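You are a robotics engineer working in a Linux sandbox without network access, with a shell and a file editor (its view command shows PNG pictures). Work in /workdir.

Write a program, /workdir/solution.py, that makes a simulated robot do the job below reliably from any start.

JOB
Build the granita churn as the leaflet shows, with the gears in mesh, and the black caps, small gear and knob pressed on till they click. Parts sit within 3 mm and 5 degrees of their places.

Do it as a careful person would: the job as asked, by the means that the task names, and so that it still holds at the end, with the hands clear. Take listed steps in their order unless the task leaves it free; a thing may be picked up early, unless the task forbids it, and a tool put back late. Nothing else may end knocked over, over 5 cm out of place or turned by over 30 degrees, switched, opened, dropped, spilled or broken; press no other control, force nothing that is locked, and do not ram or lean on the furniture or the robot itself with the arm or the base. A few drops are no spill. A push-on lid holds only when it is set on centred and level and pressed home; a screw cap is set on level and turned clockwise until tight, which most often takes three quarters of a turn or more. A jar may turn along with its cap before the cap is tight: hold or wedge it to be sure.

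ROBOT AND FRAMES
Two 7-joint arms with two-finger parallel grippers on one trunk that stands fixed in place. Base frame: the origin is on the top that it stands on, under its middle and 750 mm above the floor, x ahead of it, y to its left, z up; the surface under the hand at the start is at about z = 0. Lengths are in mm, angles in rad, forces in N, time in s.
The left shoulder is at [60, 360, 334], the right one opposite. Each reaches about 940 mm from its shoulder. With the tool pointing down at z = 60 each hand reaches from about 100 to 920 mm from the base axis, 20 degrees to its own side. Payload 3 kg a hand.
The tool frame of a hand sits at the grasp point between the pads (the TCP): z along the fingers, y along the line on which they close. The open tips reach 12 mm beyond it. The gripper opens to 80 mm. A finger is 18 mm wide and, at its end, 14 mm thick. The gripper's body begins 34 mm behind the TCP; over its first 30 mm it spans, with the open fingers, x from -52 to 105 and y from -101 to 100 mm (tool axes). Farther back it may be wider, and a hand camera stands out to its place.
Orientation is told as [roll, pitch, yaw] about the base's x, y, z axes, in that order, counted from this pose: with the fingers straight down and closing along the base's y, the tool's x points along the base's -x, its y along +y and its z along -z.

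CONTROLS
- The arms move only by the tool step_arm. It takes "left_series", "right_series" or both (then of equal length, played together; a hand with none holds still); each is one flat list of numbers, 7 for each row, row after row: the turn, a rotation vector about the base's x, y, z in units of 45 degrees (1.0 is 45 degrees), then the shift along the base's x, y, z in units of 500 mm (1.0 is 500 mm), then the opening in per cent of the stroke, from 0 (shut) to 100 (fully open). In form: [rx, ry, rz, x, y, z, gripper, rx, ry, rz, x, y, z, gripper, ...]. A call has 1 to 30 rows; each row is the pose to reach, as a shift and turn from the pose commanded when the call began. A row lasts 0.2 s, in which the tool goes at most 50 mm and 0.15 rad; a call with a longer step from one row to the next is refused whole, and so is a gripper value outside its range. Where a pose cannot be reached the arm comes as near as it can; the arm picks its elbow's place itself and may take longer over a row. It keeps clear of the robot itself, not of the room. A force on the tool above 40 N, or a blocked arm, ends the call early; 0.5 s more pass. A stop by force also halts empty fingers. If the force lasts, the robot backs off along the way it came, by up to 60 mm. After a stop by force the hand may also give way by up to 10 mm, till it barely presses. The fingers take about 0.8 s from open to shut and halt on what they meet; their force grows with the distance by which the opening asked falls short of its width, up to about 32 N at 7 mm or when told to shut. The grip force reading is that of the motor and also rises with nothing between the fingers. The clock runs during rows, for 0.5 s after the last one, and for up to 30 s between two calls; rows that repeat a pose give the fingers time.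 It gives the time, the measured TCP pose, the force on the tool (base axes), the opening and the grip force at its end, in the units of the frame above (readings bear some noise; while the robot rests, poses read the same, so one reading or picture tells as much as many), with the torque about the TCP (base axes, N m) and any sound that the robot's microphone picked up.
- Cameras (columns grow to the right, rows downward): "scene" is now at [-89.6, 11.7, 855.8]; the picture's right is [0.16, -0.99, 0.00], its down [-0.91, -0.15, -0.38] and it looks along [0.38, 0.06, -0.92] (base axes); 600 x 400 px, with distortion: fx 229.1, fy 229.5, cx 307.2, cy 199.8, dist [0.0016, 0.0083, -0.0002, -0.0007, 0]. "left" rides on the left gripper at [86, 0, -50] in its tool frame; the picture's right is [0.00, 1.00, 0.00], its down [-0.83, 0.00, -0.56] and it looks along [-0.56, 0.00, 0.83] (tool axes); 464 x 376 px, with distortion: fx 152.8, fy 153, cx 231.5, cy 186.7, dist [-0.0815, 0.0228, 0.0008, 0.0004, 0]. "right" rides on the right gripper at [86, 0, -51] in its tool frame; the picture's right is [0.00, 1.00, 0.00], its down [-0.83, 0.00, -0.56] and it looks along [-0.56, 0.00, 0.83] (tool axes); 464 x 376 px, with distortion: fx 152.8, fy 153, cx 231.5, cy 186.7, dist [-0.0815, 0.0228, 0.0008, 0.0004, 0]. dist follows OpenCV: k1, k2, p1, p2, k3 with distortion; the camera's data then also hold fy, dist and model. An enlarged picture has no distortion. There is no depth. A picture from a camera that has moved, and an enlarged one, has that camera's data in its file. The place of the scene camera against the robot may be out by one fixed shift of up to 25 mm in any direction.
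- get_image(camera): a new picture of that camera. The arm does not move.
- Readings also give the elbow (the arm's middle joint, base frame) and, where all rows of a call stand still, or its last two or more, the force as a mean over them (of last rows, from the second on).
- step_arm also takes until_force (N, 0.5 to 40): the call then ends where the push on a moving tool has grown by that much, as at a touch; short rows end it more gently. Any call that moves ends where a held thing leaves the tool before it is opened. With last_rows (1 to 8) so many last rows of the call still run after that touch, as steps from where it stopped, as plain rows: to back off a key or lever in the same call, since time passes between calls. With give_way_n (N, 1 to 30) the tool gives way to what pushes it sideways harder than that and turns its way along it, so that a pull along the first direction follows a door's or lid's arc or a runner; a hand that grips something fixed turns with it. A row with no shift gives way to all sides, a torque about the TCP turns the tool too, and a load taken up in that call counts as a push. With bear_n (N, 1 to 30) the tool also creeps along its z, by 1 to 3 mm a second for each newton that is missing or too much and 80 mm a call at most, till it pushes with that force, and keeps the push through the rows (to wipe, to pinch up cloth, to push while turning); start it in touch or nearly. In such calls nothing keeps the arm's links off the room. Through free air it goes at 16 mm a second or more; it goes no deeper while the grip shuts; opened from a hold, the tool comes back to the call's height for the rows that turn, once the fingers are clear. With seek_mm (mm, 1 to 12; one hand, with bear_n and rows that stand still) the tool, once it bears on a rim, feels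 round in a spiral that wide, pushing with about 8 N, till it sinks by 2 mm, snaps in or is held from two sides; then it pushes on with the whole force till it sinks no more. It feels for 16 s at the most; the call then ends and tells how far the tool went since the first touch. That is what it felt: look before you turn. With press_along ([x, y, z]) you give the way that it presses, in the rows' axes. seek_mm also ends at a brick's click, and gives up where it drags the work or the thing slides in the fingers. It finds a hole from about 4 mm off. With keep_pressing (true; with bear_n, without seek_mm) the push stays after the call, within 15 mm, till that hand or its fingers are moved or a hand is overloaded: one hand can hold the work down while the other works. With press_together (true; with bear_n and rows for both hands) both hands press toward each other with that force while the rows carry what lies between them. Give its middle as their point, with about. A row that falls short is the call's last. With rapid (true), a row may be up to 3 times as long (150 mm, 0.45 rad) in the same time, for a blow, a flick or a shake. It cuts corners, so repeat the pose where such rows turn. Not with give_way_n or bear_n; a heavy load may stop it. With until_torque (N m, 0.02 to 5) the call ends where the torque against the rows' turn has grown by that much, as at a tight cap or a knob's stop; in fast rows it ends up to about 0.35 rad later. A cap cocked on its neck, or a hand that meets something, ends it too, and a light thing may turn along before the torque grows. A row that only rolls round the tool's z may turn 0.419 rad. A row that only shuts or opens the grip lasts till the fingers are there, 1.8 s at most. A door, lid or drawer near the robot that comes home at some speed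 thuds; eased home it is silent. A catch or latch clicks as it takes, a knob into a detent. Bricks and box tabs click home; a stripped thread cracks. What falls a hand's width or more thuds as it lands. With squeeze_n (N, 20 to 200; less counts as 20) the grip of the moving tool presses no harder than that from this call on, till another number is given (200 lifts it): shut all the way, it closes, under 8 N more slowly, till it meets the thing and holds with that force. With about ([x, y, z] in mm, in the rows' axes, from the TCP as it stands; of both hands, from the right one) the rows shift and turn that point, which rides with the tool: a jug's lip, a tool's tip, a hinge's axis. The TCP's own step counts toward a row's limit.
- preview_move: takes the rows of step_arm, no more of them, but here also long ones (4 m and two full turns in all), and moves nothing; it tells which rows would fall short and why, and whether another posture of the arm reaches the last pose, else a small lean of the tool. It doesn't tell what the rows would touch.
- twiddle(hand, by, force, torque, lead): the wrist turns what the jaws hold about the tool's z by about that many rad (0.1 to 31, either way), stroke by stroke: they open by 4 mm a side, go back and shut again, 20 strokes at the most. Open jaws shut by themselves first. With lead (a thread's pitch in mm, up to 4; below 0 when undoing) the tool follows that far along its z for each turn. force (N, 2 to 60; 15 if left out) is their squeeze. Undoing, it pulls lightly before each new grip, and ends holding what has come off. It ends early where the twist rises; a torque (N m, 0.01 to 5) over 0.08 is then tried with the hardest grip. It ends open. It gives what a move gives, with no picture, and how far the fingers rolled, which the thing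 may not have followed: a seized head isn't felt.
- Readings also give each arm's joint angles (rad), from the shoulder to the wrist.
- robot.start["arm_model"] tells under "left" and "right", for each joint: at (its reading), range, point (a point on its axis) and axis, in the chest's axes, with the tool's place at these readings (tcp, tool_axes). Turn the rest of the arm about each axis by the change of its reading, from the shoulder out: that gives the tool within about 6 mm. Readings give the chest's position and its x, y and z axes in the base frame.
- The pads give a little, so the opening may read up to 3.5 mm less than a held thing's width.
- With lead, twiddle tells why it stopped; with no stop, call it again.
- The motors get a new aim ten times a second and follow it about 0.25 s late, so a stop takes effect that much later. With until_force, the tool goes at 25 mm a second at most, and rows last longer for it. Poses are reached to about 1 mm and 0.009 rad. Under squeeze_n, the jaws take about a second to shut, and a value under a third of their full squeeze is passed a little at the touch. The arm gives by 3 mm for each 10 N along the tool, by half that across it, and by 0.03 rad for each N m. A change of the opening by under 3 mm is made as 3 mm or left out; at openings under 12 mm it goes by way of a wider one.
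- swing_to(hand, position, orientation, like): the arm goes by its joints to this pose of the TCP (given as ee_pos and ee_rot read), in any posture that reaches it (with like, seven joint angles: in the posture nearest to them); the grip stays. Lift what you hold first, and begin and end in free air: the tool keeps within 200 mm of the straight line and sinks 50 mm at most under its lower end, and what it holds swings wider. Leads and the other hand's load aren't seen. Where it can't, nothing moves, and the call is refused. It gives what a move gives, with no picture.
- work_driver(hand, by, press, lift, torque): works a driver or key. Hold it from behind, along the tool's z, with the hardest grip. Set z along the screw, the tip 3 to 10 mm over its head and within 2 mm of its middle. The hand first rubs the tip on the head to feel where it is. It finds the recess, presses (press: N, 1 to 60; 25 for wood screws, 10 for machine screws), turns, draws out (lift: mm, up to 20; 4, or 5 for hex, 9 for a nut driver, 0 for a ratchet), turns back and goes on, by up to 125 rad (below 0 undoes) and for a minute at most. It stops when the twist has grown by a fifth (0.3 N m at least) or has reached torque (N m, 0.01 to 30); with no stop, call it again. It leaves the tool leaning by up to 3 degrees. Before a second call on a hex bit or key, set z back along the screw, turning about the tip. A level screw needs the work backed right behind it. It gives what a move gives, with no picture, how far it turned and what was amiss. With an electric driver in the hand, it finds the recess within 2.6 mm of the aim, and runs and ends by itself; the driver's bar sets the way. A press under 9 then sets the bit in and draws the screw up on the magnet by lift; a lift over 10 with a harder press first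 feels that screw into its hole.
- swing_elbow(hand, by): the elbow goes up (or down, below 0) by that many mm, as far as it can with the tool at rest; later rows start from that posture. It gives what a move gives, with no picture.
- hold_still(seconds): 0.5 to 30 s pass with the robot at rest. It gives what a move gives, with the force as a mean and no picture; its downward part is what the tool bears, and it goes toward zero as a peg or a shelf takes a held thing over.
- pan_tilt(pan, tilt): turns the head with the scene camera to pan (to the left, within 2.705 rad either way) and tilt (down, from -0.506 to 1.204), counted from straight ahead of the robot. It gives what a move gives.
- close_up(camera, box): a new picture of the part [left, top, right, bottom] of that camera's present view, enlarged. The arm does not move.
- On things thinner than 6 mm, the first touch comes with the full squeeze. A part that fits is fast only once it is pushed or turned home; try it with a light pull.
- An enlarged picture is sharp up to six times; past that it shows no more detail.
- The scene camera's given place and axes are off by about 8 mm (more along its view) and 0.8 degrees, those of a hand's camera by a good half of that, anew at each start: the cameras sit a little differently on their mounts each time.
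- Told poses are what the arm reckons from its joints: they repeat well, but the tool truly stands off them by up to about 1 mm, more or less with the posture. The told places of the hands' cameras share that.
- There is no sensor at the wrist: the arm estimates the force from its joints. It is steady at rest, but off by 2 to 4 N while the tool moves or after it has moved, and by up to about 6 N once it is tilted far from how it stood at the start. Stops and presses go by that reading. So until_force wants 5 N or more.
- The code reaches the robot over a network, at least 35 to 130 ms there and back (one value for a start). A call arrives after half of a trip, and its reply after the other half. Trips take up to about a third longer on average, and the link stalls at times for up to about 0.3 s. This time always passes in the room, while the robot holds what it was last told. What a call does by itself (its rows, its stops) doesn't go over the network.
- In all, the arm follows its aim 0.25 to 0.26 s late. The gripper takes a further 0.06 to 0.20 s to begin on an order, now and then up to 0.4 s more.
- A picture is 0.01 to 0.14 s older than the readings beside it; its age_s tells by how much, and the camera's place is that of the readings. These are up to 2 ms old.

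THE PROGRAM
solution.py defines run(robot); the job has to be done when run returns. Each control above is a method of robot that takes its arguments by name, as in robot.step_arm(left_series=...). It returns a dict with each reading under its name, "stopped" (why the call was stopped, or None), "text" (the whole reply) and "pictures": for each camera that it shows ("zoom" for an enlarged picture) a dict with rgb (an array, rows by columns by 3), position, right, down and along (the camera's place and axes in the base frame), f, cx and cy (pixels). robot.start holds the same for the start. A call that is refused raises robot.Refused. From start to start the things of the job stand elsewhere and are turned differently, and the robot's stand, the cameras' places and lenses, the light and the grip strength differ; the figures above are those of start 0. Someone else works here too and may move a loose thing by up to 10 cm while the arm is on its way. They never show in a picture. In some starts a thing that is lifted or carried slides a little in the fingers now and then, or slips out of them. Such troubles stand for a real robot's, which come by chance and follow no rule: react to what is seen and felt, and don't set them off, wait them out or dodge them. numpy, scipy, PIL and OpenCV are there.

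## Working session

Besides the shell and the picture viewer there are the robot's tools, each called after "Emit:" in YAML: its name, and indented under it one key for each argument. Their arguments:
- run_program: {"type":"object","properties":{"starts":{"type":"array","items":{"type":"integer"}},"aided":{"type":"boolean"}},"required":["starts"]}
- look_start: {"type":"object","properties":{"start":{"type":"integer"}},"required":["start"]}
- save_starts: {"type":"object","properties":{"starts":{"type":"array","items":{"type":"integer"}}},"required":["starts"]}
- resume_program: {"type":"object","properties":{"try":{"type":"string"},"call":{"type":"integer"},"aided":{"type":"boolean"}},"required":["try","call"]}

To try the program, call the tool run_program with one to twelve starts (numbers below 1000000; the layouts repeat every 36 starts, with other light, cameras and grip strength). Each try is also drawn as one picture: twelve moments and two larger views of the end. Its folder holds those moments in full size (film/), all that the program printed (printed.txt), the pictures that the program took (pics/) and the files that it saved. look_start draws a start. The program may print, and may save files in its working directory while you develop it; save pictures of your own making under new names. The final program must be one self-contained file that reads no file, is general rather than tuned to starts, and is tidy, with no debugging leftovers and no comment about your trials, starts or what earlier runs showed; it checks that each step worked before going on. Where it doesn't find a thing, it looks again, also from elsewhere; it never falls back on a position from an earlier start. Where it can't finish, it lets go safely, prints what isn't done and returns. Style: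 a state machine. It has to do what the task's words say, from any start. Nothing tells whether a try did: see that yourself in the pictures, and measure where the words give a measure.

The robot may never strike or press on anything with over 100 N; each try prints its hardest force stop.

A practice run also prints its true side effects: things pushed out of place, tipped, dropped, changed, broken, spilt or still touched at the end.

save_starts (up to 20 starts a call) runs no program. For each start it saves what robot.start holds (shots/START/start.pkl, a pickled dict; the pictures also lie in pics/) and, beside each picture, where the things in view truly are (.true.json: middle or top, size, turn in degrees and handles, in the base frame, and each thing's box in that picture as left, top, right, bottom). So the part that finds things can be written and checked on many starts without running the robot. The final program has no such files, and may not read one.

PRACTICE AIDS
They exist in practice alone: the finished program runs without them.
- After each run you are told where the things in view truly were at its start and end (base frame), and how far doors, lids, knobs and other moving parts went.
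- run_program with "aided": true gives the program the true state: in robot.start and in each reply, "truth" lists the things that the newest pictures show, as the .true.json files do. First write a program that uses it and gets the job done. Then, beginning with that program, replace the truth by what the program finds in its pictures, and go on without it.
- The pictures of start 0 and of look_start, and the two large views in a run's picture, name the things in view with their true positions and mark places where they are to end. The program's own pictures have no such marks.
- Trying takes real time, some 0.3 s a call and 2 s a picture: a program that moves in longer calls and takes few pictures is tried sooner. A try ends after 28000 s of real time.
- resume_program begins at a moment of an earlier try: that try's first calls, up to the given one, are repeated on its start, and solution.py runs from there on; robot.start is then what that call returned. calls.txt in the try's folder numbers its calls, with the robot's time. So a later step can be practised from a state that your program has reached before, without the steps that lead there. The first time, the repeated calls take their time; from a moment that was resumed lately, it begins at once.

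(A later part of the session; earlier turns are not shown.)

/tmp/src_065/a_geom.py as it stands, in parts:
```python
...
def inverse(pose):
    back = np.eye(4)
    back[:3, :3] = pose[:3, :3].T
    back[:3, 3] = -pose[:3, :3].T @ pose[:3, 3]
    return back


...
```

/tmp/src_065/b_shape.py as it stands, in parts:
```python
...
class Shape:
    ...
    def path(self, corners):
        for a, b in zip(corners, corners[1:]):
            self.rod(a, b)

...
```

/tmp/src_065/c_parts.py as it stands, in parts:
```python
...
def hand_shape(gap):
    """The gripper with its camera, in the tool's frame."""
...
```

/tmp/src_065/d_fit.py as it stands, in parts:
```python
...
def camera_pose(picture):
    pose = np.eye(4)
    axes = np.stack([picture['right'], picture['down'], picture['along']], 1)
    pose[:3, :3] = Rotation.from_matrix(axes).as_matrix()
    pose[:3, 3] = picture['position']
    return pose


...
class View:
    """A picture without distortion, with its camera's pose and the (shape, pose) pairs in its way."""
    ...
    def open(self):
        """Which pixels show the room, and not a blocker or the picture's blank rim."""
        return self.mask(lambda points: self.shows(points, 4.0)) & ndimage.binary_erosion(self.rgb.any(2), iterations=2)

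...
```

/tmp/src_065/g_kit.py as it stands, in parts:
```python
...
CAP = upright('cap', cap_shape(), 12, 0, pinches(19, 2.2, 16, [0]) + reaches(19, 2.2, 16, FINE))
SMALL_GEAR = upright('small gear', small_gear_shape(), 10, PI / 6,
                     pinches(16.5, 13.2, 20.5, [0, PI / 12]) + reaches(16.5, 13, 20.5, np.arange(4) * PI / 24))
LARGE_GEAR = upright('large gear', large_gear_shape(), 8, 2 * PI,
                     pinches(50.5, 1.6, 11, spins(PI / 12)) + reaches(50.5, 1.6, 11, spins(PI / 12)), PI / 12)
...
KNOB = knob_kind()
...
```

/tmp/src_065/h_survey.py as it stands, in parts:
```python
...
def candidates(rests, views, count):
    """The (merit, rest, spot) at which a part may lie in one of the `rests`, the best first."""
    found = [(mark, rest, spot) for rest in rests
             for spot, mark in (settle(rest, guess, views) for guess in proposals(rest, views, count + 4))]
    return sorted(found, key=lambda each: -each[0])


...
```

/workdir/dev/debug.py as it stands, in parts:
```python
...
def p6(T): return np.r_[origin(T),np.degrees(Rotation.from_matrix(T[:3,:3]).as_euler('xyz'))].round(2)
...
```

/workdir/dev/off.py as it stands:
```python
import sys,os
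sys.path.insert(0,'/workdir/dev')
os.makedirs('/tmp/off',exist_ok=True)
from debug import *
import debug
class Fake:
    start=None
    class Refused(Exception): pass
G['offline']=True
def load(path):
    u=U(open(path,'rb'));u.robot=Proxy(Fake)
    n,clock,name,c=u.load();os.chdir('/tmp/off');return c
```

```bash
cd /workdir && cat dev/mode.txt; cat dev/mont.py; cat src/f_hand.py
```

```text
full
import sys, cv2, numpy as np
def mont(out, files, cols=2, scale=1.0, rot=False):
    ims=[cv2.imread(f) if isinstance(f,str) else f for f in files]
    if rot: ims=[i[::-1,::-1] for i in ims]
    ims=[cv2.resize(i,None,fx=scale,fy=scale,interpolation=cv2.INTER_CUBIC if scale>1 else cv2.INTER_AREA) for i in ims]
    h=max(i.shape[0] for i in ims); w=max(i.shape[1] for i in ims)
    rows=(len(ims)+cols-1)//cols
    M=np.zeros((rows*h,cols*w,3),np.uint8)
    for k,i in enumerate(ims):
        r,c=divmod(k,cols); M[r*h:r*h+i.shape[0],c*w:c*w+i.shape[1]]=i
    cv2.imwrite(out,M)
if __name__=='__main__':
    a=sys.argv
    mont(a[1],a[5:],int(a[2]),float(a[3]),int(a[4]))

# ---------------------------------------------------------------- driving the hands

FINEST_PIXEL = 0.17  # mm; the shapes are no truer than that


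class Trouble(Exception):
    """A step did not go as planned; the state machine decides what to do about it."""


class NoWay(Trouble):
    """An arm found no clear way to where it should go."""


class FellShort(Trouble):
    """An arm could not go all the way."""


class Bumped(Trouble):
    """A hand has met something on its way."""


class Lost(Trouble):
    """A part is not where it should be."""


class StandMoved(Trouble):
    """The stand is not where it was."""


class Hand:
    """One arm with its gripper and camera."""

    STROKE = 80.0

    def __init__(self, robot, name):
        self.robot, self.name, self.reading = robot, name, robot.start
        self.arm = Arm(robot.start['arm_model'][name], robot.start['chest position'])
        self.lens = robot.start['pictures'][name]
        self.mounts = [inverse(self.pose) @ camera_pose(self.lens)]
        self.correction, self.aimed = np.eye(4), False
        self.opening = self.STROKE
        self.load, self.held_gap = np.zeros((0, 4)), 0.0
        self.clicks, self.wood = 0, None

    @property
    def pose(self):
        pose = shift(*self.reading[self.name + '_ee_pos'])
        pose[:3, :3] = Rotation.from_euler('xyz', self.reading[self.name + '_ee_rot']).as_matrix()
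        return pose @ POINTING_DOWN

    @property
    def joints(self):
        return np.array(self.reading[self.name + '_joint angles'])

    @property
    def gap(self):
        return self.reading[self.name + '_finger_gap']

    @property
    def force(self):
        return np.array(self.reading[self.name + '_force'])

    @property
    def clearance(self):
        """How far the gripper is above the bench."""
        return carry(self.pose, hand_corners(round(self.gap)))[:, 2].min()

    @property
    def mount(self):
        """Where the camera is told to sit on the tool, averaged over the readings."""
        mount = shift(*np.median([origin(pose) for pose in self.mounts], 0))
        mount[:3, :3] = Rotation.from_matrix([pose[:3, :3] for pose in self.mounts]).mean().as_matrix()
        return mount

    def take_on(self, points):
        """From now on the hand carries a thing with these points (tool frame)."""
        self.load, self.held_gap = as_balls(thinned(points, 20), 12.0), self.gap

    def unload(self):
        self.load, self.held_gap = np.zeros((0, 4)), 0.0

    def note(self, reading):
        self.reading = reading
        self.clicks += any(word in str(reading.get('heard')) for word in ('snap', 'click'))
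        if self.gap < max(self.held_gap - 5, self.held_gap / 2):
            self.unload()
            raise Lost(f'the {self.name} hand has lost its load')
        return reading

    def series(self, steps):
        return {self.name + '_series': [float(value) for step in steps for value in (
            *np.divide(step[3:], PI / 4), *np.divide(step[:3], 500), 100 * self.opening / self.STROKE)]}

    def steps_to(self, poses):
        return [np.r_[origin(pose) - origin(self.pose), rotvec_between(self.pose, pose)] for pose in poses]

    def can_follow(self, poses):
        """Whether the robot itself finds the way through these poses in reach."""
        return 'every row is in reach' in self.robot.preview_move(**self.series(self.steps_to(poses)))['text']

    def rows(self, steps, **options):
        """Plays steps (shift, turn) from the commanded pose; tells whether all of them were played."""
        reading = self.note(self.robot.step_arm(**self.series(steps), **options))
        if any('out of reach' in key for key in reading):
            raise FellShort(f'the {self.name} arm fell short of its pose')
        return not reading['stopped']

    def slide(self, way, turning=(0, 0, 0), pace=30.0, **options):
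        """Moves the tool by `way` in a straight line, `pace` mm to a row; tells whether nothing stopped it."""
        count = max(1, int(np.ceil(max(norm(way) / pace, norm(turning) / 0.11))))
        step = np.r_[way, turning] / count
        return all(self.rows(np.outer(np.arange(1, min(30, count - done) + 1), step), **options)
                   for done in range(0, count, 30))

    def move(self, pose, **options):
        if not self.slide(origin(pose) - origin(self.pose), rotvec_between(self.pose, pose), **options):
            raise Bumped(f'the {self.name} hand was stopped on its way')

    def align(self, pose, points):
        """Moves to a pose and takes up what the arm lags, till `points` (tool frame) are over their places."""
        for _ in range(4):
            self.move(pose)
            if norm((carry(pose, points) - carry(self.pose, points))[:, :2]).max() < 0.6:
                break

    def grip(self, opening, **options):
        self.opening = float(np.clip(opening, 0, self.STROKE))
        self.rows(np.zeros((1, 6)), **options)

    def travel(self, goal, room):
        """Goes by the joints to a posture, on a way that is clear of the room."""
        for _ in range(3):
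            start = self.joints
            for way in itertools.islice(room.routes(self.arm, start, goal, self.load), 4):
                postures = [joints for begin, end in zip([start] + way, way) for joints in np.linspace(
                    begin, end, 2 + int(np.abs(end - begin)[:6].max()))[1:]]
                if all(self.swing(joints) or self.glide(joints) for joints in postures):
                    return
                if np.abs(self.joints - start).max() > 0.05:
                    break
            else:
                break
        raise NoWay(f'the {self.name} arm found no clear way')

    def swing(self, joints):
        """Has the robot swing the arm to a posture; tells whether it would."""
        pose = self.arm.tool(joints)
        angles = Rotation.from_matrix((pose @ POINTING_DOWN)[:3, :3]).as_euler('xyz')
        try:
            reading = self.robot.swing_to(hand=self.name, position=origin(pose).tolist(), orientation=angles.tolist(),
                                          like=joints.tolist())
        except self.robot.Refused:
            return False
        if self.note(reading)['stopped']:
            raise Bumped(f'the {self.name} arm was stopped on its way: {reading["stopped"]}')
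        return True

    def glide(self, joints):
        """The same by rows, which the robot plays closer to its trunk than it will swing."""
        count = 1 + int(np.abs(joints - self.joints).sum() / 0.05)
        poses = [self.arm.tool(each) for each in np.linspace(self.joints, joints, count + 1)[1:]]
        for done in range(0, count, 30):
            if not self.can_follow(poses[done:done + 30]):
                return False
            if not self.rows(self.steps_to(poses[done:done + 30])):
                raise Bumped(f'the {self.name} arm was stopped on its way')
        return True

    def view(self, picture):
        told = camera_pose(picture)
        self.mounts = self.mounts[-40:] + [inverse(self.pose) @ told]
        tool = told @ inverse(self.mount)
        view = View(picture, told @ self.correction, [(hand_shape(round(self.gap)), tool)], self.wood)
        view.hand, view.told, view.tool = self, told, tool
        return view

    def look_wide(self):
        return self.view(self.robot.get_image(camera=self.name)['pictures'][self.name])

    def look(self, box):
        box = [int(round(value)) for value in box]
        return self.view(self.robot.close_up(camera=self.name, box=box)['pictures']['zoom'])

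    def look_at(self, points, margin):
        """An enlarged picture that takes in the points and `margin` mm around them."""
        lens = self.lens
        local = carry(inverse(self.pose @ self.mount @ self.correction), np.atleast_2d(points))
        depth = np.maximum(local[:, 2:], 30)
        flat = np.clip(local[:, :2] / depth, -1.6, 1.6)
        square = (flat ** 2).sum(1, keepdims=True)
        bulge = 1 + lens['dist'][0] * square + lens['dist'][1] * square ** 2
        pixels = (lens['cx'], lens['cy']) + lens['f'] * flat * bulge
        extra = lens['f'] * margin / depth * np.sqrt(1 + square)
        size = np.array(lens['rgb'].shape[1::-1])
        low, high = (pixels - extra).min(0), (pixels + extra).max(0)
        half = size / 2 * np.clip(((high - low) / size).max(), max(1 / 6, FINEST_PIXEL * lens['f'] / depth.mean()), 1)
        middle = np.clip((low + high) / 2, half, size - half)
        return self.look(np.r_[middle - half, middle + half])
```

```bash
cd /workdir && cat src/g_kit.py
```

```text
# ---------------------------------------------------------------- how the parts lie, are held and go together

CELL = 3.0
BENCH = np.stack(np.meshgrid(np.arange(-20, 790, CELL), np.arange(-1000, 790, CELL), indexing='ij'), -1)
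PAD = np.array([(x, 0, z) for x in np.linspace(-9, 9, 19) for z in np.linspace(-7, 11.7, 19)])
LEANS = ((0.0, 0.0), (0.2, 0.5), (-0.2, 0.6), (0.4, 1.0), (-0.4, 1.2), (0.6, 1.8))
FINE = (0.0, PI / 36, -PI / 36)
EASY, HARD, TUG_ONLY = 5.5, 30.0, 90.0  # bounds on the cost of a plan; a grasp over HARD will only do for a tug

# The closing fingers move the part on the bench by `swing`. They come in along their own axis for the last `entry` mm.
Grasp = collections.namedtuple('Grasp', 'pose width cost swing entry', defaults=[np.eye(4), 0.0])


def skew_of(grasp):
    """The angle by which the closing fingers turn the part."""
    return np.arccos(min(np.trace(grasp.swing) / 2 - 1, 1))


def pinches(width, tip, top, headings, leans=LEANS, x=0.0, y=0.0, cost=0.0, beyond=0.0):
    """Grasps with the fingertips at the height `tip`, and the pads, as far as they lie below `top`, around (x, y).

    That point lies `beyond` mm farther out toward the tips of a leaning hand.
    """
    grasps = []
    for heading, (lean, lean_cost) in itertools.product(headings, leans):
        pose = tool_at(0, 0, 0, heading, lean)
        pad, ahead = carry(pose, PAD), unit(pose[:3, 2] * (1, 1, 0))
        z = max(tip - pad[:, 2].min(), 2.5 - carry(pose, hand_corners(0)[8:])[:, 2].min())
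        touching = pad[pad[:, 2] + z < top]
        if len(touching) > 12:
            middle = touching.mean(0) + beyond * ahead
            if np.sum(np.abs((touching - middle) @ ahead + 2 * (cost > HARD)) < 0.5) >= 3:
                grasps.append(Grasp(shift(x - middle[0], y - middle[1], z) @ pose, width, cost + lean_cost))
    return grasps


def reaches(width, tip, top, headings, cost=0.0):
    """Grasps with the hand leaning far over, for things that lie close to the robot."""
    leans = ((-0.55, 2.0), (0.8, 2.2), (0.88, 2.4), (0.95, 2.6), (-0.62, 2.8))
    return [grasp for beyond in (0, 3, 5.5, 8, 10.5) for grasp in pinches(
        width, tip, top, headings, leans, cost=cost + beyond ** 2 / 12 + HARD * (beyond > 4), beyond=beyond)]


def askew(grasps):
    """The grasps, and the same with the hand turned so that it has to swing the part round as it closes."""
    return grasps + [Grasp(turn(Z * skew) @ grasp.pose, grasp.width, grasp.cost + 3 + 4 * abs(skew), turn(Z * skew))
                     for grasp in grasps for skew in (0.3, -0.3, 0.65, -0.65)]


def slants(width, x, z, y=0.0, cost=0.0, entry=0.0):
    """Grasps at a point by a hand that leans toward +x; leaning the other way, it turns that side of the part up."""
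    leans = ((0, PI / 4, 0.0), (0, 0.62, 0.3), (0, 0.95, 0.3), (PI, -PI / 4, 0.3), (PI, -0.62, 0.5))
    return [Grasp(tool_at(x, y, z, heading, lean), width, cost + extra, entry=entry) for heading, lean, extra in leans]


def lifts(width, tip, top, places=(0,), headings=(0, PI)):
    """Grasps, at some places along x, that only serve to bring a fallen part to a better spot."""
    leans = LEANS + ((-0.55, 2.0), (0.85, 2.4))
    return [grasp for x in places for grasp in pinches(width, tip, top, headings, leans, x, cost=EASY + abs(x) / 30)]


def drags(top, places=(0,)):
    """Grasps of no width: the fingertips only bear on the top of a fallen part, to draw it out of a tight spot."""
    grasps = []
    for x, heading, lean in itertools.product(places, spins(PI / 6), (0, 0.45, -0.45, 0.9)):
        pose = tool_at(0, 0, 0, heading, lean)
        touch = carry(pose, (-9 * np.sign(lean), 0, 11.7))
        grasps.append(Grasp(shift(*(x, 0, top) - touch) @ pose, 0.0, HARD + 15 + 2 * abs(lean) + abs(x) / 20))
    return grasps


def spins(period):
    """The turns after which a thing is the same again; a period of 0 stands for a round thing."""
    return np.arange(0, 2 * PI - 0.01, period or PI / 12)


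class Rest:
    """A way in which a part lies on the bench; `pose` is the part's pose in a frame on the bench below it.

    It is looked for at the height `level`. It is the same again after a turn by `period`,
    and nearly the same after one by `alike`.
    """

    def __init__(self, shape, level, period, grasps, alike=None, pose=np.eye(4)):
        self.shape, self.level, self.pose = shape.moved(pose), level, pose
        self.period, self.alike = period, alike or period
        self.grasps = sorted(grasps, key=lambda grasp: grasp.cost)
        self.radius, self.plain = norm(self.shape.skin[:, :2]).max(), self

    def propped(self, tilt):
        """The same rest, tilted and lifted by other things; its `plain` rest is this one."""
        grasps = [grasp._replace(pose=tool, cost=grasp.cost + 1 + tool[2, 2],
                                 entry=max(grasp.entry, 25) * bool(grasp.width))
                  for grasp, yaw in itertools.product(self.grasps, spins(self.period))
                  if skew_of(grasp) < 0.01 and (tool := tilt @ turn(Z * yaw) @ grasp.pose)[2, 2] < -0.4]
        rest = Rest(self.shape.moved(inverse(self.pose)), self.level, 2 * PI, grasps, pose=tilt @ self.pose)
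        rest.plain = self
        return rest

    def stencil(self):
        """Weights, a millimetre apart, that respond to the paint as it shows from straight above."""
        reach = np.arange(-np.ceil(self.radius) - 21, np.ceil(self.radius) + 22)
        points = np.stack(np.meshgrid(reach, reach, [0], indexing='ij'), -1).reshape(-1, 3)
        inside = np.concatenate([self.shape.shows_paint(chunk, Z * 1e5) for chunk in np.array_split(points, 20)])
        apart = ndimage.distance_transform_edt(~inside.reshape(len(reach), -1))
        inside, around = apart < 1.5, (apart > 6) & (apart < 20)
        return (inside / inside.sum() - 0.9 * around / around.sum()).astype(np.float32)

    def response(self, share, yaw):
        size = len(self.stencil)
        cells = 2 * int(size / CELL / 2) + 1
        warp = cv2.getRotationMatrix2D((size // 2, size // 2), np.degrees(yaw), 1 / CELL)
        warp[:, 2] += cells // 2 - size // 2
        weights = cv2.warpAffine(cv2.GaussianBlur(self.stencil, (0, 0), CELL / 2), warp, (cells, cells))
        return cv2.filter2D(share, -1, weights * CELL ** 2, borderType=cv2.BORDER_REPLICATE)


# Built in, a part is the same again after a turn by `period`. It is laid out in the first of its `rests`;
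# after a fall it may be in another one. Let go in one of its `brinks`, it tips over into the first.
Kind = collections.namedtuple('Kind', 'name shape period rests brinks')


def upright(name, shape, level, period, grasps, alike=None):
    return Kind(name, shape, period, [Rest(shape, level, period, grasps, alike)], [])


def add_side(kind, height, grasps, spin=0.0, alike=PI, shape=None):
    """Lets a part lie with its axis at `height` and its top toward +x."""
    pose = shift(-kind.shape.skin[:, 2].max() / 2, 0, height) @ turn(Y * PI / 2) @ turn(Z * spin)
    kind.rests.append(Rest(shape or kind.shape, 1.5 * height, 2 * PI, grasps, alike, pose))


def add_upside_down(kind, grasps, spin=0.0):
    top = kind.shape.skin[:, 2].max()
    kind.rests.append(Rest(kind.shape, top, kind.period, grasps, pose=shift(z=top) @ turn(Y * PI) @ turn(Z * spin)))


def add_on_edge(bridge, side):
    """Lets the bridge stand on one of its long edges, or lean from there on its axle; it is taken by the other edge."""
    on_edge = shift(z=15) @ turn(X * side * PI / 2) @ shift(z=-BRIDGE_THICKNESS / 2)
    plumb = [grasp for x in (0, 20, -20, 62, -62, 88, -88)
             for grasp in pinches(BRIDGE_THICKNESS, 15, 30, (0, PI), LEANS + ((0.85, 2.4),), x, cost=abs(x) / 30)]

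    def rolled(angle):
        roll = turn(X * side * angle) @ shift(z=-22)
        return raised(roll, -carry(roll @ on_edge, bridge.shape.skin)[:, 2].min())

    for lying, holding in ((0, [0]), (0.634, [0.35, 0])):
        grasps = [Grasp(rolled(held) @ grasp.pose, grasp.width, grasp.cost + 4 * (lying - held),
                        rolled(held) @ inverse(rolled(lying)), 25) for held in holding for grasp in plumb]
        bridge.rests.append(Rest(bridge.shape, 20, 2 * PI, grasps, PI, rolled(lying) @ on_edge))
    bridge.brinks.append(rolled(-0.45) @ on_edge)


def knob_kind():
    """The knob lies on its side: a hand that leans one way takes it, and leans the other way to set it on."""
    shape, lying = knob_shape(), shift(-16.5, 0, 8.5) @ turn(Y * np.radians(88))
    grasps = (pinches(18, 1.4, 15.6, [0], ((PI / 4, 0.0), (0.65, 0.4), (0.92, 0.6)), x=2.5)
              + askew(pinches(18, 1.4, 15.6, [0, PI], LEANS[:5], cost=EASY) + reaches(18, 1.4, 13, [0, PI], EASY))
              + pinches(33, 1.4, 15.6, [PI / 2, -PI / 2], LEANS[:5], cost=EASY + 3)
              + reaches(33, 1.4, 13, [PI / 2, -PI / 2], EASY + 3))
    return Kind('knob', shape, 0, [Rest(shape, 9, 2 * PI, grasps, PI, lying)], [])


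STAND = upright('stand', stand_shape(), 80, PI, [])
PACK = upright('chiller pack', pack_shape(), 80, PI,
               askew(pinches(20, 75.8, 92, [0]) + reaches(20, 75.8, 92, [0]))
               + pinches(66, 75.8, 92, [PI / 2], cost=0.2) + pinches(66, 82, 92, [PI / 2], cost=1.7)
               + [grasp for x in (20, -20) for grasp in pinches(20, 75.8, 92, [0], x=x, cost=1.2)]
               + reaches(66, 80, 92, [PI / 2]))
CAN = upright('can', can_shape(), 103, 0,
              pinches(3.6, 78, 105, [0, PI], y=40.6) + pinches(3.6, 95.7, 105, [0, PI], y=40.6, cost=2.5))
PADDLE = upright('paddle', paddle_shape(), 70, PI / 2, pinches(10, 110, 134, np.arange(4) * PI / 8))
LID = upright('lid', lid_shape(), 9, 0,
              pinches(27, 12, 27, [0]) + pinches(27, 17, 27, [0], cost=2.0) + reaches(27, 13, 27, FINE))
BRIDGE = upright('bridge', bridge_shape(), 6, 2 * PI,
                 [grasp for x in (2, 18, -15, 55, -50, 88, -88) for grasp in pinches(
                     30, 1.6, 9, [0, PI], x=x, cost=abs(x - 2) / 15)]
                 + pinches(7.5, 11.5, 24, np.arange(1, 24) * PI / 12, x=AXLE_X, cost=5.0), PI)
CAP = upright('cap', cap_shape(), 12, 0, pinches(19, 2.2, 16, [0]) + reaches(19, 2.2, 16, FINE))
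SMALL_GEAR = upright('small gear', small_gear_shape(), 10, PI / 6,
                     pinches(16.5, 13.2, 20.5, [0, PI / 12]) + reaches(16.5, 13, 20.5, np.arange(4) * PI / 24))
LARGE_GEAR = upright('large gear', large_gear_shape(), 8, 2 * PI,
                     pinches(50.5, 1.6, 11, spins(PI / 12)) + reaches(50.5, 1.6, 11, spins(PI / 12)), PI / 12)
CRANK_PIN = with_crank_pin(Shape(GREY))
KNOB = knob_kind()

add_side(PACK, 10.05, slants(66, 43.6, 16.4) + slants(66, 30, 16.4, cost=0.5) + slants(66, 30, 20, cost=1.5)
         + lifts(66, 1.6, 17, (0, 20, -20, 36, -36)) + drags(20.1, (0, 34, -34)), PI / 2, shape=striped_pack_shape())
add_side(PACK, 33.05, slants(20, 43.6, 48) + slants(20, 32, 54, cost=0.5) + lifts(20, 46, 63, (0, 20, -20, 36, -36))
         + drags(66.1, (0, 28, -28)), shape=striped_pack_shape())
add_side(CAN, 42, slants(4.5, 47, 45, 40.3, entry=40) + slants(4.5, 47, 45, -40.3, entry=40)
         + drags(83.5, (0, 30, -30)))
add_side(PADDLE, 27.4, slants(10, 48, 29) + lifts(10, 15, 33, (20, 45)) + lifts(54.9, 42, 57, (-20, -50)),
         PI / 4, 2 * PI)
add_on_edge(BRIDGE, 1)
add_on_edge(BRIDGE, -1)
add_side(CAP, 10, slants(19, 8, 16.4) + slants(19, 11, 20, cost=1.0) + lifts(19, 1.6, 18)
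         + lifts(18, 1.6, 17, headings=(PI / 2, -PI / 2)) + drags(19.5), alike=PI / 2)
add_upside_down(CAP, slants(19, 10, 20) + lifts(19, 2.2, 16, headings=[0]))
add_side(SMALL_GEAR, 13.3, slants(16.5, 16.5, 16.4) + lifts(26.4, 1.6, 20, [-5])
         + lifts(22, 3, 20, headings=(PI / 2, -PI / 2)) + drags(26, [-5]), PI / 12)
add_upside_down(SMALL_GEAR, slants(26.4, 6.7, 20) + lifts(26.4, 9, 22, headings=[0]), PI / 12)

# The leaflet's steps. A part goes to the place `at` on its `base`, at the height `z` and the turn `yaw`
# in the stand's frame. It first meets something `lead` mm above that.
Step = collections.namedtuple('Step', 'kind base at z yaw lead clicks')
STEPS = (
    [Step(PACK, STAND, carry(pose, -Y * SLOT_Y)[:2], FLOOR_Z, yaw_of(pose), 73, False) for pose in QUARTERS]
    + [Step(CAN, STAND, (0, 0), FLOOR_Z, 0, 94, False),
       Step(PADDLE, STAND, (0, 0), 16, 0, 101, False),
       Step(LID, PADDLE, (0, 0), 110, 0, 55, False),
       Step(BRIDGE, STAND, (0, 0), BRIDGE_Z, 0, 25, False)]
    + [Step(CAP, STAND, (side * POST_X, 0), 150, 0, 14, True) for side in (1, -1)]
    + [Step(SMALL_GEAR, BRIDGE, (0, 0), 150.8, 0, 15, True),
       Step(LARGE_GEAR, BRIDGE, (AXLE_X, 0), 151, -PI / 2, 16, False),
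       Step(KNOB, LARGE_GEAR, (CRANK_RADIUS, 0), 163.3, 0, 14, True)])


class Part:
    """A part of the kit. Its pose is told in the frame of its `holder`: the bench (None), a hand or the stand."""

    def __init__(self, kind, rest, spot):
        self.kind, self.shape = kind, kind.shape
        self.lay(rest, spot)

    def lay(self, rest, spot):
        self.rest, self.holder, self.local = rest, None, spot @ rest.pose

    def attach(self, holder, pose):
        self.holder, self.local = holder, inverse(holder.pose) @ pose

    @property
    def pose(self):
        return self.local if self.holder is None else self.holder.pose @ self.local

    @property
    def spot(self):
        return self.pose @ inverse(self.rest.pose)

    @property
    def skin(self):
        return carry(self.pose, self.shape.skin)

    @property
    def propped(self):
        return self.rest is not self.rest.plain


# ---------------------------------------------------------------- choosing a grasp and the ways to and from it

# The poses of a way lead from free air down to the `end`-th of the poses that were on offer.
Way = collections.namedtuple('Way', 'cost poses lift posture end')
NEAR, RELEASE = 35.0, 9.0
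NO_LOAD = -50 * Z[None]  # a point inside the hand
DRIFTS = ((0, 0.0), (70, 0.0), (70, 0.9), (70, -0.9), (130, 0.0), (110, 1.5), (110, -1.5))  # how far, and which way


def opening_for(grasp):
    skew = skew_of(grasp)
    return min(Hand.STROKE, (grasp.width + 18 * np.sin(skew)) / np.cos(skew) + 12)


def hold_of(rest, grasp):
    """The tool's pose in the frame of the part, once the fingers have closed on it."""
    return inverse(grasp.swing @ rest.pose) @ grasp.pose


def tightness(room):
    return 2.5 * np.exp(-room / 7) if room > 1.5 else np.inf


def on_bench(kind, pose):
    return carry(pose, kind.shape.skin)[:, 2].min() < FLOOR_Z / 2


def priced(room, targets, hold, gap):
    """The (cost, tool pose) pairs for holding a part at each of the `targets` (cost, pose)."""
    return [(cost + tightness(room.around_hand(pose @ hold, gap)), pose @ hold) for cost, pose in targets]


def between(start, end, count):
    return [shift(*(origin(end) - origin(start)) * share) @ start for share in np.linspace(0, 1, count)]


def passable(room, near, hover, gap, load):
    """Whether the hand and its load have room between two poses."""
    poses = between(near, hover, 13)
    passed = np.vstack([carry(pose, load) for pose in poses[4::2]])
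    slanting = norm(origin(hover)[:2] - origin(near)[:2]) > 1
    return (room.around_trunk(passed) > 4 and (not slanting or room.around_points(passed, False).min() > 3)
            and all(room.around_hand(pose, gap) > 1.5 for pose in poses))


def best_way(room, arm, ends, gap, load, bound, plumbs=(NEAR, 22.0), rise=130.0):
    """The cheapest way down to one of the `ends` (cost, tool pose), with `load` (points) in the hand on part of it.

    Its last stretch, as long as one of the `plumbs`, is plumb. Close to the robot it may come in on a slant.
    """
    best = None
    for index, (cost, end) in sorted(enumerate(ends), key=lambda each: each[1][0]):
        if cost >= bound:
            break
        outward = np.r_[min(origin(end)[:2] - np.vstack([(0, 0), room.trunk.axes]), key=norm), 0]
        close = norm(outward) < 300
        least = close and room.best_posture(arm, [end], bound - cost)
        if close and not least:
            continue
        for (drift, aside), lift in itertools.product(DRIFTS, plumbs) if close else [(DRIFTS[0], plumbs[0])]:
            extra = cost + drift / 300 + abs(aside) / 2 + (plumbs[0] - lift) / 15
            if close and extra + least[0] >= bound:
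                continue
            near, hover = raised(end, lift), shift(*carry(turn(Z * aside), drift * unit(outward)) + Z * rise) @ end
            if close and not passable(room, near, hover, gap, load):
                continue
            found = room.best_posture(arm, between(hover, near, 2 + close) + [end], bound - extra)
            if found and (close or passable(room, near, hover, gap, NO_LOAD)):
                bound = extra + found[0]
                best = Way(bound, [hover, near, end], lift, found[1], index)
    return best
```

```bash
cd /workdir && sed -n '/^class View/,/^def /p' src/d_fit.py | head -90; grep -n "def camera_pose" -A8 src/*.py; cat runs/066_start362/pics/008_right.json; ls runs/066_start362/pics | grep png | tr '\n' ' ' | cut -c1-900; cat dev/lib.py
```

```text
class View:
    """A picture without distortion, with its camera's pose and the (shape, pose) pairs in its way."""

    def __init__(self, picture, pose, blockers=(), wood=None):
        self.rgb, self.f = np.ascontiguousarray(picture['rgb']), picture['f']
        self.centre = np.array([picture['cx'], picture['cy']], float)
        self.pose, self.blockers = pose, list(blockers)
        self.size = np.array(self.rgb.shape[1::-1])
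        if picture.get('dist') is not None:
            given = np.array([[self.f, 0, self.centre[0]], [0, picture['fy'], self.centre[1]], [0, 0, 1]])
            self.rgb = cv2.undistort(self.rgb, given, np.asarray(picture['dist'], float), None, self.matrix())
        self.wood, self.unclaimed = wood, np.float32(1)

    def colours(self):
        """Hue and saturation, with the wood as white balance, and lightness against the wood nearby."""
        tones = tones_of(cv2.GaussianBlur(self.rgb.astype(np.float32), (0, 0), 0.8), 8)
        wood = wood_tone(tones) if self.wood is None else wood_tone(tones, self.wood[1:], 0.12)
        if wood is not None:
            self.wood = wood
        elif self.wood is None:
            self.wood = np.array([np.median(tones[..., 0]), 0.24, 0.5])
        light, a, b = np.moveaxis(tones - self.wood.astype(np.float32), 2, 0)
        wooden = (np.hypot(a, b) < 0.12).astype(np.float32)
        nearby = cv2.blur(light * wooden, (61, 61)) / (cv2.blur(wooden, (61, 61)) + 0.03)
        return np.degrees(np.arctan2(b + 0.52, a + 0.26)) % 360, np.hypot(a + 0.26, b + 0.52), light - nearby

    def mask(self, test):
        """What a test on points far along the lines of sight tells for each pixel."""
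        pixels = np.stack(np.meshgrid(*[np.arange(1.5, extent, 4) for extent in self.size]), -1)
        passed = test(origin(self.pose) + 2000 * self.rays(pixels.reshape(-1, 2))).reshape(pixels.shape[:2])
        return np.kron(passed, np.ones((4, 4), bool))[:self.size[1], :self.size[0]]

    def open(self):
        """Which pixels show the room, and not a blocker or the picture's blank rim."""
        return self.mask(lambda points: self.shows(points, 4.0)) & ndimage.binary_erosion(self.rgb.any(2), iterations=2)

    def claim(self, shape, pose):
        """From now on the pixels that a known thing covers hardly count as paint."""
        back = inverse(pose)
        covered = self.mask(lambda points: shape.hides(carry(back, points), carry(back, origin(self.pose)), 2.0))
        self.unclaimed = np.where(covered, np.float32(0.15), self.unclaimed)

    def colour_match(self, paint):
        shares = [window(*each) for each in zip(self.colours, paint, (8, 0.14, 0.25))]
        return np.prod(shares, 0).astype(np.float32)

    def likeness(self, paint):
        """0 to 1 for each pixel: how much it looks like the paint."""
        return self.colour_match(paint) * self.unclaimed

    def matrix(self):
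        return np.array([[self.f, 0, self.centre[0]], [0, self.f, self.centre[1]], [0, 0, 1]])

    def project(self, points):
        local = (np.asarray(points, float) - self.pose[:3, 3]) @ self.pose[:3, :3]
        return self.centre + self.f * local[..., :2] / np.maximum(local[..., 2:], 1.0)

    def contains(self, pixels, border=3):
        return ((pixels >= border) & (pixels <= self.size - 1 - border)).all(-1)

    def rays(self, pixels):
        flat = (np.asarray(pixels, float) - self.centre) / self.f
        return np.concatenate([flat, np.ones_like(flat[..., :1])], -1) @ self.pose[:3, :3].T

    def on_level(self, pixels, z):
        """Where the pixels' rays meet the level z."""
        rays = self.rays(pixels)
        return origin(self.pose) + rays * (z - self.pose[2, 3]) / np.minimum(rays[..., 2:], -1e-3)

    def pixel_size(self, point):
        return max((point - origin(self.pose)) @ self.pose[:3, 2], 20.0) / self.f

    @functools.lru_cache(maxsize=20)
    def blurred(self, sigma):
        """The picture's tones, blurred."""
        return cv2.GaussianBlur(tones_of(self.rgb, 20), (0, 0), sigma)

    def shows(self, points, margin=1.5):
        """Which points (base frame) lie in the picture with no blocker before them."""
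        shown = self.contains(self.project(points))
        for shape, pose in self.blockers:
            back = inverse(pose)
            shown[shown] = ~shape.hides(carry(back, points[shown]), carry(back, origin(self.pose)), margin)
        return shown


def edge_normals(shape, pose, view, points, directions):
src/d_fit.py:4:def camera_pose(picture):
src/d_fit.py-5-    pose = np.eye(4)
src/d_fit.py-6-    axes = np.stack([picture['right'], picture['down'], picture['along']], 1)
src/d_fit.py-7-    pose[:3, :3] = Rotation.from_matrix(axes).as_matrix()
src/d_fit.py-8-    pose[:3, 3] = picture['position']
src/d_fit.py-9-    return pose
src/d_fit.py-10-
src/d_fit.py-11-
src/d_fit.py-12-def sample(image, pixels):
{"position": [159.4, -879.5, 442.4], "right": [-0.0009, 1.0, -0.0012], "down": [0.8273, 0.0015, 0.5618], "along": [0.5618, -0.0006, -0.8273], "f": 152.8, "cx": 231.5, "cy": 186.7, "fy": 153.0, "dist": [-0.0815, 0.0228, 0.0008, 0.0004, 0], "model": "radial", "age_s": 0.045}000_left.png 000_right.png 000_scene.png 007_zoom.png 008_right.png 010_zoom.png 011_right.png 014_zoom.png 015_right.png 017_zoom.png 018_right.png 021_zoom.png 022_right.png 024_zoom.png 025_right.png 027_zoom.png 028_right.png 031_zoom.png 032_right.png 034_zoom.png 035_right.png 041_zoom.png 042_left.png 045_zoom.png 046_left.png 048_zoom.png 049_left.png 051_zoom.png 052_left.png 055_zoom.png 056_left.png 060_zoom.png 063_zoom.png 067_zoom.png 069_zoom.png 072_zoom.png 078_zoom.png 080_zoom.png 083_zoom.png 085_zoom.png 088_zoom.png 096_zoom.png 099_zoom.png 104_zoom.png 107_zoom.png 111_zoom.png 112_zoom.png 114_zoom.png 115_zoom.png 129_zoom.png 130_zoom.png 134_zoom.png 135_zoom.png 142_zoom.png 146_zoom.png 150_zoom.png 153_zoom.png 158_zoom.png 159_zoom.png 164_zoom.png 165_zoom.png 179_zoom.png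 180_zoom.png 182_zoom.png 183_zoom.png 186_zoom.png 190_zoom.png 194_zoom.png 197_z
import glob,sys,pickle
sys.path.insert(0,'/workdir/dev')
for _f in sorted(glob.glob('/workdir/src/*.py')):
    exec(compile(open(_f).read(),_f,'exec'))
from mont import mont
def tool_of(state,h):
    T=np.eye(4);T[:3,:3]=Rotation.from_euler('xyz',state[h+'_ee_rot']).as_matrix();T=T@POINTING_DOWN;T[:3,3]=state[h+'_ee_pos'];return T
def overlay(view,items,scale=1,flip=True,spacing=4,text=''):
    im=(255*(view.rgb[:,:,::-1]/255.)**0.75).astype(np.uint8)
    im=cv2.resize(im,None,fx=scale,fy=scale,interpolation=cv2.INTER_CUBIC)
    for shape,pose in items:
        pts,n,ex=visible_edges(shape,pose,view,spacing)
        for u,e in zip((view.project(carry(pose,pts))+0.5)*scale-0.5,ex):
            cv2.circle(im,(int(round(u[0]*16)),int(round(u[1]*16))),10,(255,0,255) if e.any() else (0,255,0),-1,cv2.LINE_AA,4)
    if flip: im=im[::-1,::-1].copy()
    if text: cv2.putText(im,text,(3,14),0,0.5,(0,255,0),1)
    return im
def ba(build,dims,free_dims,poses,obs,mounts,pose_free=(0,1,5),reaches=(12,8,5,3,2,2,1.5),verbose=True,mount_sig=(5,5,5,.01,.01,.01),view_sig=None):
    """obs: (view, told camera pose, mount key or None, pose index). dims measured with poses and mounts."""
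    dims=dict(dims);poses=[p.copy() for p in poses];mounts=dict(mounts)
    fm=[k for k in mounts if mount_sig is not None]
    tot={k:np.zeros(6) for k in mounts}
    vo=[np.zeros(6) for o in obs]
    for reach in reaches:
        n=len(free_dims)+len(poses)*len(pose_free)+6*len(fm);n0=n
        if view_sig is not None: n+=6*len(obs)
        J=[];r=[];w=[];vi=[]
        shape=build(dims); alt=[build({**dims,k:dims[k]+1e-3}) for k in free_dims]
        for io,(v,told,mk,pi) in enumerate(obs):
            v.pose=nudged(told@mounts[mk],vo[io]);pose=poses[pi]
            eye=carry(inverse(pose),origin(v.pose));sp=5*v.pixel_size(origin(pose))*1.00137
            P,D=shape.edges(eye,sp);keep=v.shows(carry(pose,P));keep[keep]=~shape.hides(P[keep],eye)
            if not keep.any(): continue
            P=P[keep];px=v.project(carry(pose,P));N,EX=edge_normals(shape,pose,v,P,D[keep])
            off,s=nearest_edges(v,px,N,EX,reach);j=np.zeros((len(P),n));c=0
            for a in alt:
                P2=a.edges(eye,sp)[0]
                if len(P2)==len(keep): j[:,c]=((v.project(carry(pose,P2[keep]))-px)*N).sum(1)/1e-3
                c+=1
            for k,ax in enumerate(pose_free):
                j[:,c+pi*len(pose_free)+k]=((v.project(carry(nudged(pose,np.eye(6)[ax]*1e-4),P))-px)*N).sum(1)/1e-4
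            c+=len(poses)*len(pose_free);p0=v.pose
            for ax in range(6):
                v.pose=nudged(p0,np.eye(6)[ax]*1e-4);d=((v.project(carry(pose,P))-px)*N).sum(1)/1e-4
                if mk in fm: j[:,c+6*fm.index(mk)+ax]=d
                if view_sig is not None: j[:,n0+6*io+ax]=d
            v.pose=p0;J.append(j);r.append(off);w.append(s);vi.append(np.full(len(s),io))
        J=np.vstack(J);r=np.concatenate(r);w=np.concatenate(w);vi=np.concatenate(vi)
        pr=np.full(n,1e-2);x0=np.zeros(n);c=len(free_dims)+len(poses)*len(pose_free)
        pr[:len(free_dims)]=0.5
        for i,k in enumerate(fm): pr[c+6*i:c+6*i+6]=1/np.array(mount_sig)**2;x0[c+6*i:c+6*i+6]=tot[k]
        if view_sig is not None: pr[n0:]=np.tile(10/np.array(view_sig)**2,len(obs));x0[n0:]=np.concatenate(vo)
        x=np.zeros(n)
        for wd in reach*np.array([.6,.4,.3,.25,.25]):
            t=w/(1+((r-J@x)/wd)**2)**2;H=J.T*t@J+np.diag(pr);x=np.linalg.solve(H,J.T*t@r-pr*x0)
        for i,k in enumerate(free_dims): dims[k]+=x[i]
        for i in range(len(poses)):
            s=np.zeros(6);s[list(pose_free)]=x[len(free_dims)+i*len(pose_free):][:len(pose_free)];poses[i]=nudged(poses[i],s)
        for i,k in enumerate(fm): mounts[k]=nudged(mounts[k],x[c+6*i:c+6*i+6]);tot[k]+=x[c+6*i:c+6*i+6]
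        if view_sig is not None:
            for i in range(len(obs)): vo[i]=vo[i]+x[n0+6*i:n0+6*i+6]
        e=r-J@x
    for io,(v,told,mk,pi) in enumerate(obs): v.pose=nudged(told@mounts[mk],vo[io])
    if verbose:
        sd=np.sqrt(np.diag(np.linalg.inv(H)))
        print('dims',{k:(round(float(dims[k]),2),round(float(sd[i]),2)) for i,k in enumerate(free_dims)})
        print('support',[round(float(np.mean((w>.25)[vi==i]&(abs(e[vi==i])<1.2))),2) for i in np.unique(vi)],'mad',round(np.median(abs(e[w>.25])),3))
        for p in poses: print('pose',origin(p).round(2),np.degrees(Rotation.from_matrix(p[:3,:3]).as_euler('xyz')).round(2))
        for k in fm: print('mount',k,tot[k][:3].round(2),np.degrees(tot[k][3:]).round(3))
        if view_sig is not None: print('view rms',np.sqrt(np.mean(np.square(vo),0))[:3].round(2),np.degrees(np.sqrt(np.mean(np.square(vo),0))[3:]).round(3))
    return dims,poses,mounts
```

```bash
cd /workdir && ls runs/066_start438/pics | grep png | tail -n 75 | tr '\n' ' '; awk '$1>=640' runs/066_start438/calls.txt | awk '{printf "%s:%s:%s ", $1,$2,substr($4,1,2)}' | cut -c1-4000
```

```text
703_zoom.png 707_zoom.png 710_zoom.png 714_zoom.png 715_zoom.png 717_zoom.png 718_zoom.png 722_zoom.png 731_zoom.png 732_zoom.png 734_zoom.png 735_zoom.png 752_zoom.png 754_zoom.png 756_zoom.png 771_zoom.png 773_zoom.png 775_zoom.png 781_zoom.png 795_zoom.png 798_zoom.png 802_zoom.png 805_zoom.png 808_zoom.png 819_zoom.png 822_zoom.png 825_zoom.png 829_zoom.png 832_zoom.png 836_zoom.png 837_zoom.png 838_zoom.png 844_zoom.png 845_zoom.png 846_zoom.png 859_zoom.png 860_zoom.png 862_zoom.png 863_zoom.png 867_zoom.png 868_zoom.png 870_zoom.png 871_zoom.png 875_zoom.png 876_zoom.png 878_zoom.png 879_zoom.png 883_zoom.png 884_zoom.png 886_zoom.png 887_zoom.png 891_zoom.png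 892_zoom.png 894_zoom.png 895_zoom.png 899_zoom.png 900_zoom.png 903_zoom.png 904_zoom.png 908_zoom.png 909_zoom.png 911_zoom.png 912_zoom.png 916_zoom.png 917_zoom.png 919_zoom.png 920_zoom.png 924_zoom.png 925_zoom.png 927_zoom.png 928_zoom.png 932_zoom.png 933_zoom.png 935_zoom.png 936_zoom.png 640:908.8:st 641:910.0:st 642:911.4:st 643:919.2:sw 644:921.6:sw 645:923.6:sw 646:925.6:sw 647:925.7:pr 648:925.8:cl 649:927.2:st 650:931.7:st 651:931.8:cl 652:933.8:st 653:935.5:st 654:937.2:st 655:937.3:cl 656:938.5:st 657:939.9:st 658:940.0:cl 659:943.8:sw 660:946.9:sw 661:946.9:pr 662:947.0:cl 663:947.1:cl 664:948.2:st 665:948.2:cl 666:948.4:cl 667:949.2:st 668:951.0:st 669:952.4:st 670:952.5:cl 671:957.4:st 672:959.3:st 673:960.2:st 674:961.4:st 675:962.4:st 676:963.4:st 677:966.7:sw 678:966.8:cl 679:966.9:cl 680:968.9:sw 681:969.0:cl 682:969.1:cl 683:1001.1:sw 684:1003.8:sw 685:1005.8:sw 686:1005.9:pr 687:1006.8:st 688:1011.2:st 689:1013.0:st 690:1013.9:st 691:1015.6:st 692:1021.4:st 693:1022.8:st 694:1024.0:st 695:1025.3:st 696:1026.3:st 697:1028.2:sw 698:1028.2:cl 699:1030.6:sw 700:1030.7:cl 701:1034.7:sw 702:1034.7:cl 703:1065.2:sw 704:1065.2:pr 705:1066.0:st 706:1070.4:st 707:1072.1:st 708:1073.1:st 709:1074.6:st 710:1078.2:st 711:1079.6:st 712:1080.8:st 713:1082.2:st 714:1083.1:st 715:1085.0:sw 716:1085.0:cl 717:1087.5:sw 718:1087.5:cl 719:1091.5:sw 720:1091.6:cl 721:1099.2:sw 722:1101.9:sw 723:1103.9:sw 724:1104.0:pr 725:1105.1:st 726:1105.2:cl 727:1110.6:st 728:1112.4:st 729:1113.3:st 730:1114.8:st 731:1118.4:st 732:1119.4:st 733:1120.6:st 734:1122.0:st 735:1126.7:sw 736:1129.0:sw 737:1129.1:pr 738:1130.3:st 739:1130.4:cl 740:1131.7:st 741:1137.0:st 742:1137.0:cl 743:1138.9:st 744:1139.8:st 745:1141.3:st 746:1141.4:cl 747:1142.6:st 748:1144.1:st 749:1144.2:cl 750:1146.2:sw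 751:1146.3:pr 752:1146.3:cl 753:1147.9:st 754:1149.7:st 755:1151.5:st 756:1152.4:st 757:1153.6:st 758:1155.0:st 759:1157.0:sw 760:1158.8:sw 761:1158.9:pr 762:1160.1:st 763:1160.2:cl 764:1161.4:sw 765:1161.5:pr 766:1161.5:cl 767:1162.8:st 768:1167.2:st 769:1167.3:cl 770:1169.1:st 771:1170.1:st 772:1171.0:st 773:1171.1:cl 774:1172.3:st 775:1173.7:st 776:1173.8:cl 777:1175.8:sw 778:1178.6:sw 779:1178.6:pr 780:1178.7:cl 781:1178.8:cl 782:1178.9:cl 783:1180.9:st 784:1181.7:st 785:1182.4:st 786:1183.2:st 787:1183.3:cl 788:1183.4:cl 789:1183.5:cl 790:1185.4:st 791:1186.2:st 792:1187.0:st 793:1189.1:st 794:1192.3:st 795:1194.5:st 796:1196.3:st 797:1197.7:st 798:1198.8:st 799:1200.4:st 800:1202.1:sw 801:1204.1:sw 802:1204.2:cl 803:1204.2:cl 804:1206.4:sw 805:1206.5:cl 806:1206.5:cl 807:1208.2:st 808:1209.4:st 809:1211.5:sw 810:1211.6:cl 811:1211.7:cl 812:1213.8:sw 813:1213.9:cl 814:1214.0:cl 815:1215.7:st 816:1217.0:st 817:1219.2:sw 818:1219.3:cl 819:1219.3:cl 820:1221.5:sw 821:1221.6:cl 822:1221.7:cl 823:1223.5:st 824:1224.7:st 825:1226.8:sw 826:1226.9:cl 827:1227.0:cl 828:1229.2:sw 829:1229.2:cl 830:1229.3:cl 831:1230.7:st 832:1232.1:st 833:1234.2:sw 834:1234.3:cl 835:1234.4:cl 836:1236.5:sw 837:1236.6:cl 838:1236.7:cl 839:1238.3:st 840:1239.7:st 841:1241.9:sw 842:1241.9:cl 843:1242.0:cl 844:1244.2:sw 845:1244.2:cl 846:1244.3:cl 847:1245.9:st 848:1247.3:st 849:1249.5:sw 850:1249.5:cl 851:1249.6:cl 852:1251.8:sw 853:1251.9:cl 854:1251.9:cl 855:1253.4:st 856:1254.7:st 857:1256.9:sw 858:1257.0:cl 859:1257.0:cl 860:1259.2:sw 861:1259.3:cl 862:1259.3:cl 863:1260.8:st 864:1262.1:st 865:1264.4:sw 866:1264.4:cl 867:1264.5:cl 868:1266.7:sw 869:1266.8:cl 870:1266.8:cl 871:1268.3:st 872:1269.7:st 873:1271.8:sw 874:1271.9:cl 875:1272.0:cl 876:1274.2:sw 877:1274.2:cl 878:1274.3:cl 879:1275.8:st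 880:1278.5:sw 881:1281.2:sw 
```

```bash
cd /workdir && cat > dev/repics.py <<'EOF'
"""Offline: rebuild the bench map from the pictures that a clean run saved."""
import json
from off import *
def views_of(run):
    d=f'/workdir/runs/{run}/pics';out={'close':[],'wide':[]};files=sorted(glob.glob(d+'/*.json'))
    def pic(f):
        p=json.load(open(f));p['rgb']=cv2.imread(f[:-4]+'png')[:,:,::-1];return p
    mount={}
    for h in('left','right'):
        mount[h]=np.eye(4);mount[h][:3,:3]=np.array([[0,1,0],[-.827,0,-.562],[-.562,0,.827]]).T;mount[h][:3,3]=(86,0,-50)
    wide=[f for f in files if f.endswith(('left.json','right.json')) and '000_' not in f]
    for h in('right','left'):
        mine=[f for f in wide if h in os.path.basename(f)];close=[]
        for f in mine:
            p=pic(files[files.index(f)-1]);told=camera_pose(p);v=View(p,told,[(hand_shape(80),told@inverse(mount[h]))]);v.colours;close.append(v)
        wood=np.median([v.wood for v in close],0);out['close']+=close
        for f in mine:
            p=pic(f);told=camera_pose(p);out['wide'].append(View(p,told,[(hand_shape(80),told@inverse(mount[h]))]))
    return out['close'],out['wide']
if __name__=='__main__':
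    close,wide=views_of(sys.argv[1])
    for kind in (LARGE_GEAR,SMALL_GEAR,KNOB,CAP):
        print(kind.name,[(round(float(m),2),p6(s)[[0,1,5]].round().tolist()) for m,r,s in candidates(kind.rests[:1],close,1)])
EOF
cd dev && time python3 repics.py 066_start362
cd /workdir/runs/066_start438/pics && python3 /workdir/dev/mont.py /tmp/m438.jpg 4 0.8 1 714_zoom.png 717_zoom.png 722_zoom.png 731_zoom.png 732_zoom.png 734_zoom.png 735_zoom.png 752_zoom.png 754_zoom.png 771_zoom.png 773_zoom.png 781_zoom.png 837_zoom.png 844_zoom.png 846_zoom.png 860_zoom.png
```

```text
large gear [(0.64, [395.0, -442.0, 180.0]), (0.49, [211.0, -715.0, 180.0]), (0.48, [121.0, -800.0, -75.0]), (0.47, [211.0, -801.0, 45.0]), (0.41, [121.0, -715.0, 90.0])]
small gear [(0.59, [275.0, -534.0, 0.0]), (0.45, [279.0, -547.0, 0.0]), (0.2, [492.0, 298.0, 0.0]), (0.18, [494.0, 294.0, 0.0]), (0.17, [290.0, 489.0, 0.0])]
knob [(0.6, [285.0, -461.0, -33.0]), (0.51, [285.0, -886.0, 85.0]), (0.46, [300.0, -813.0, -0.0]), (0.27, [28.0, -809.0, -67.0]), (0.24, [39.0, -896.0, -15.0])]
cap [(0.51, [260.0, -214.0, 0.0]), (0.4, [260.0, -983.0, 0.0]), (0.4, [300.0, -333.0, 0.0]), (0.37, [206.0, -984.0, 0.0]), (0.3, [233.0, -980.0, 0.0])]
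real	0m4.698s
user	0m4.677s
sys	0m0.159s
```

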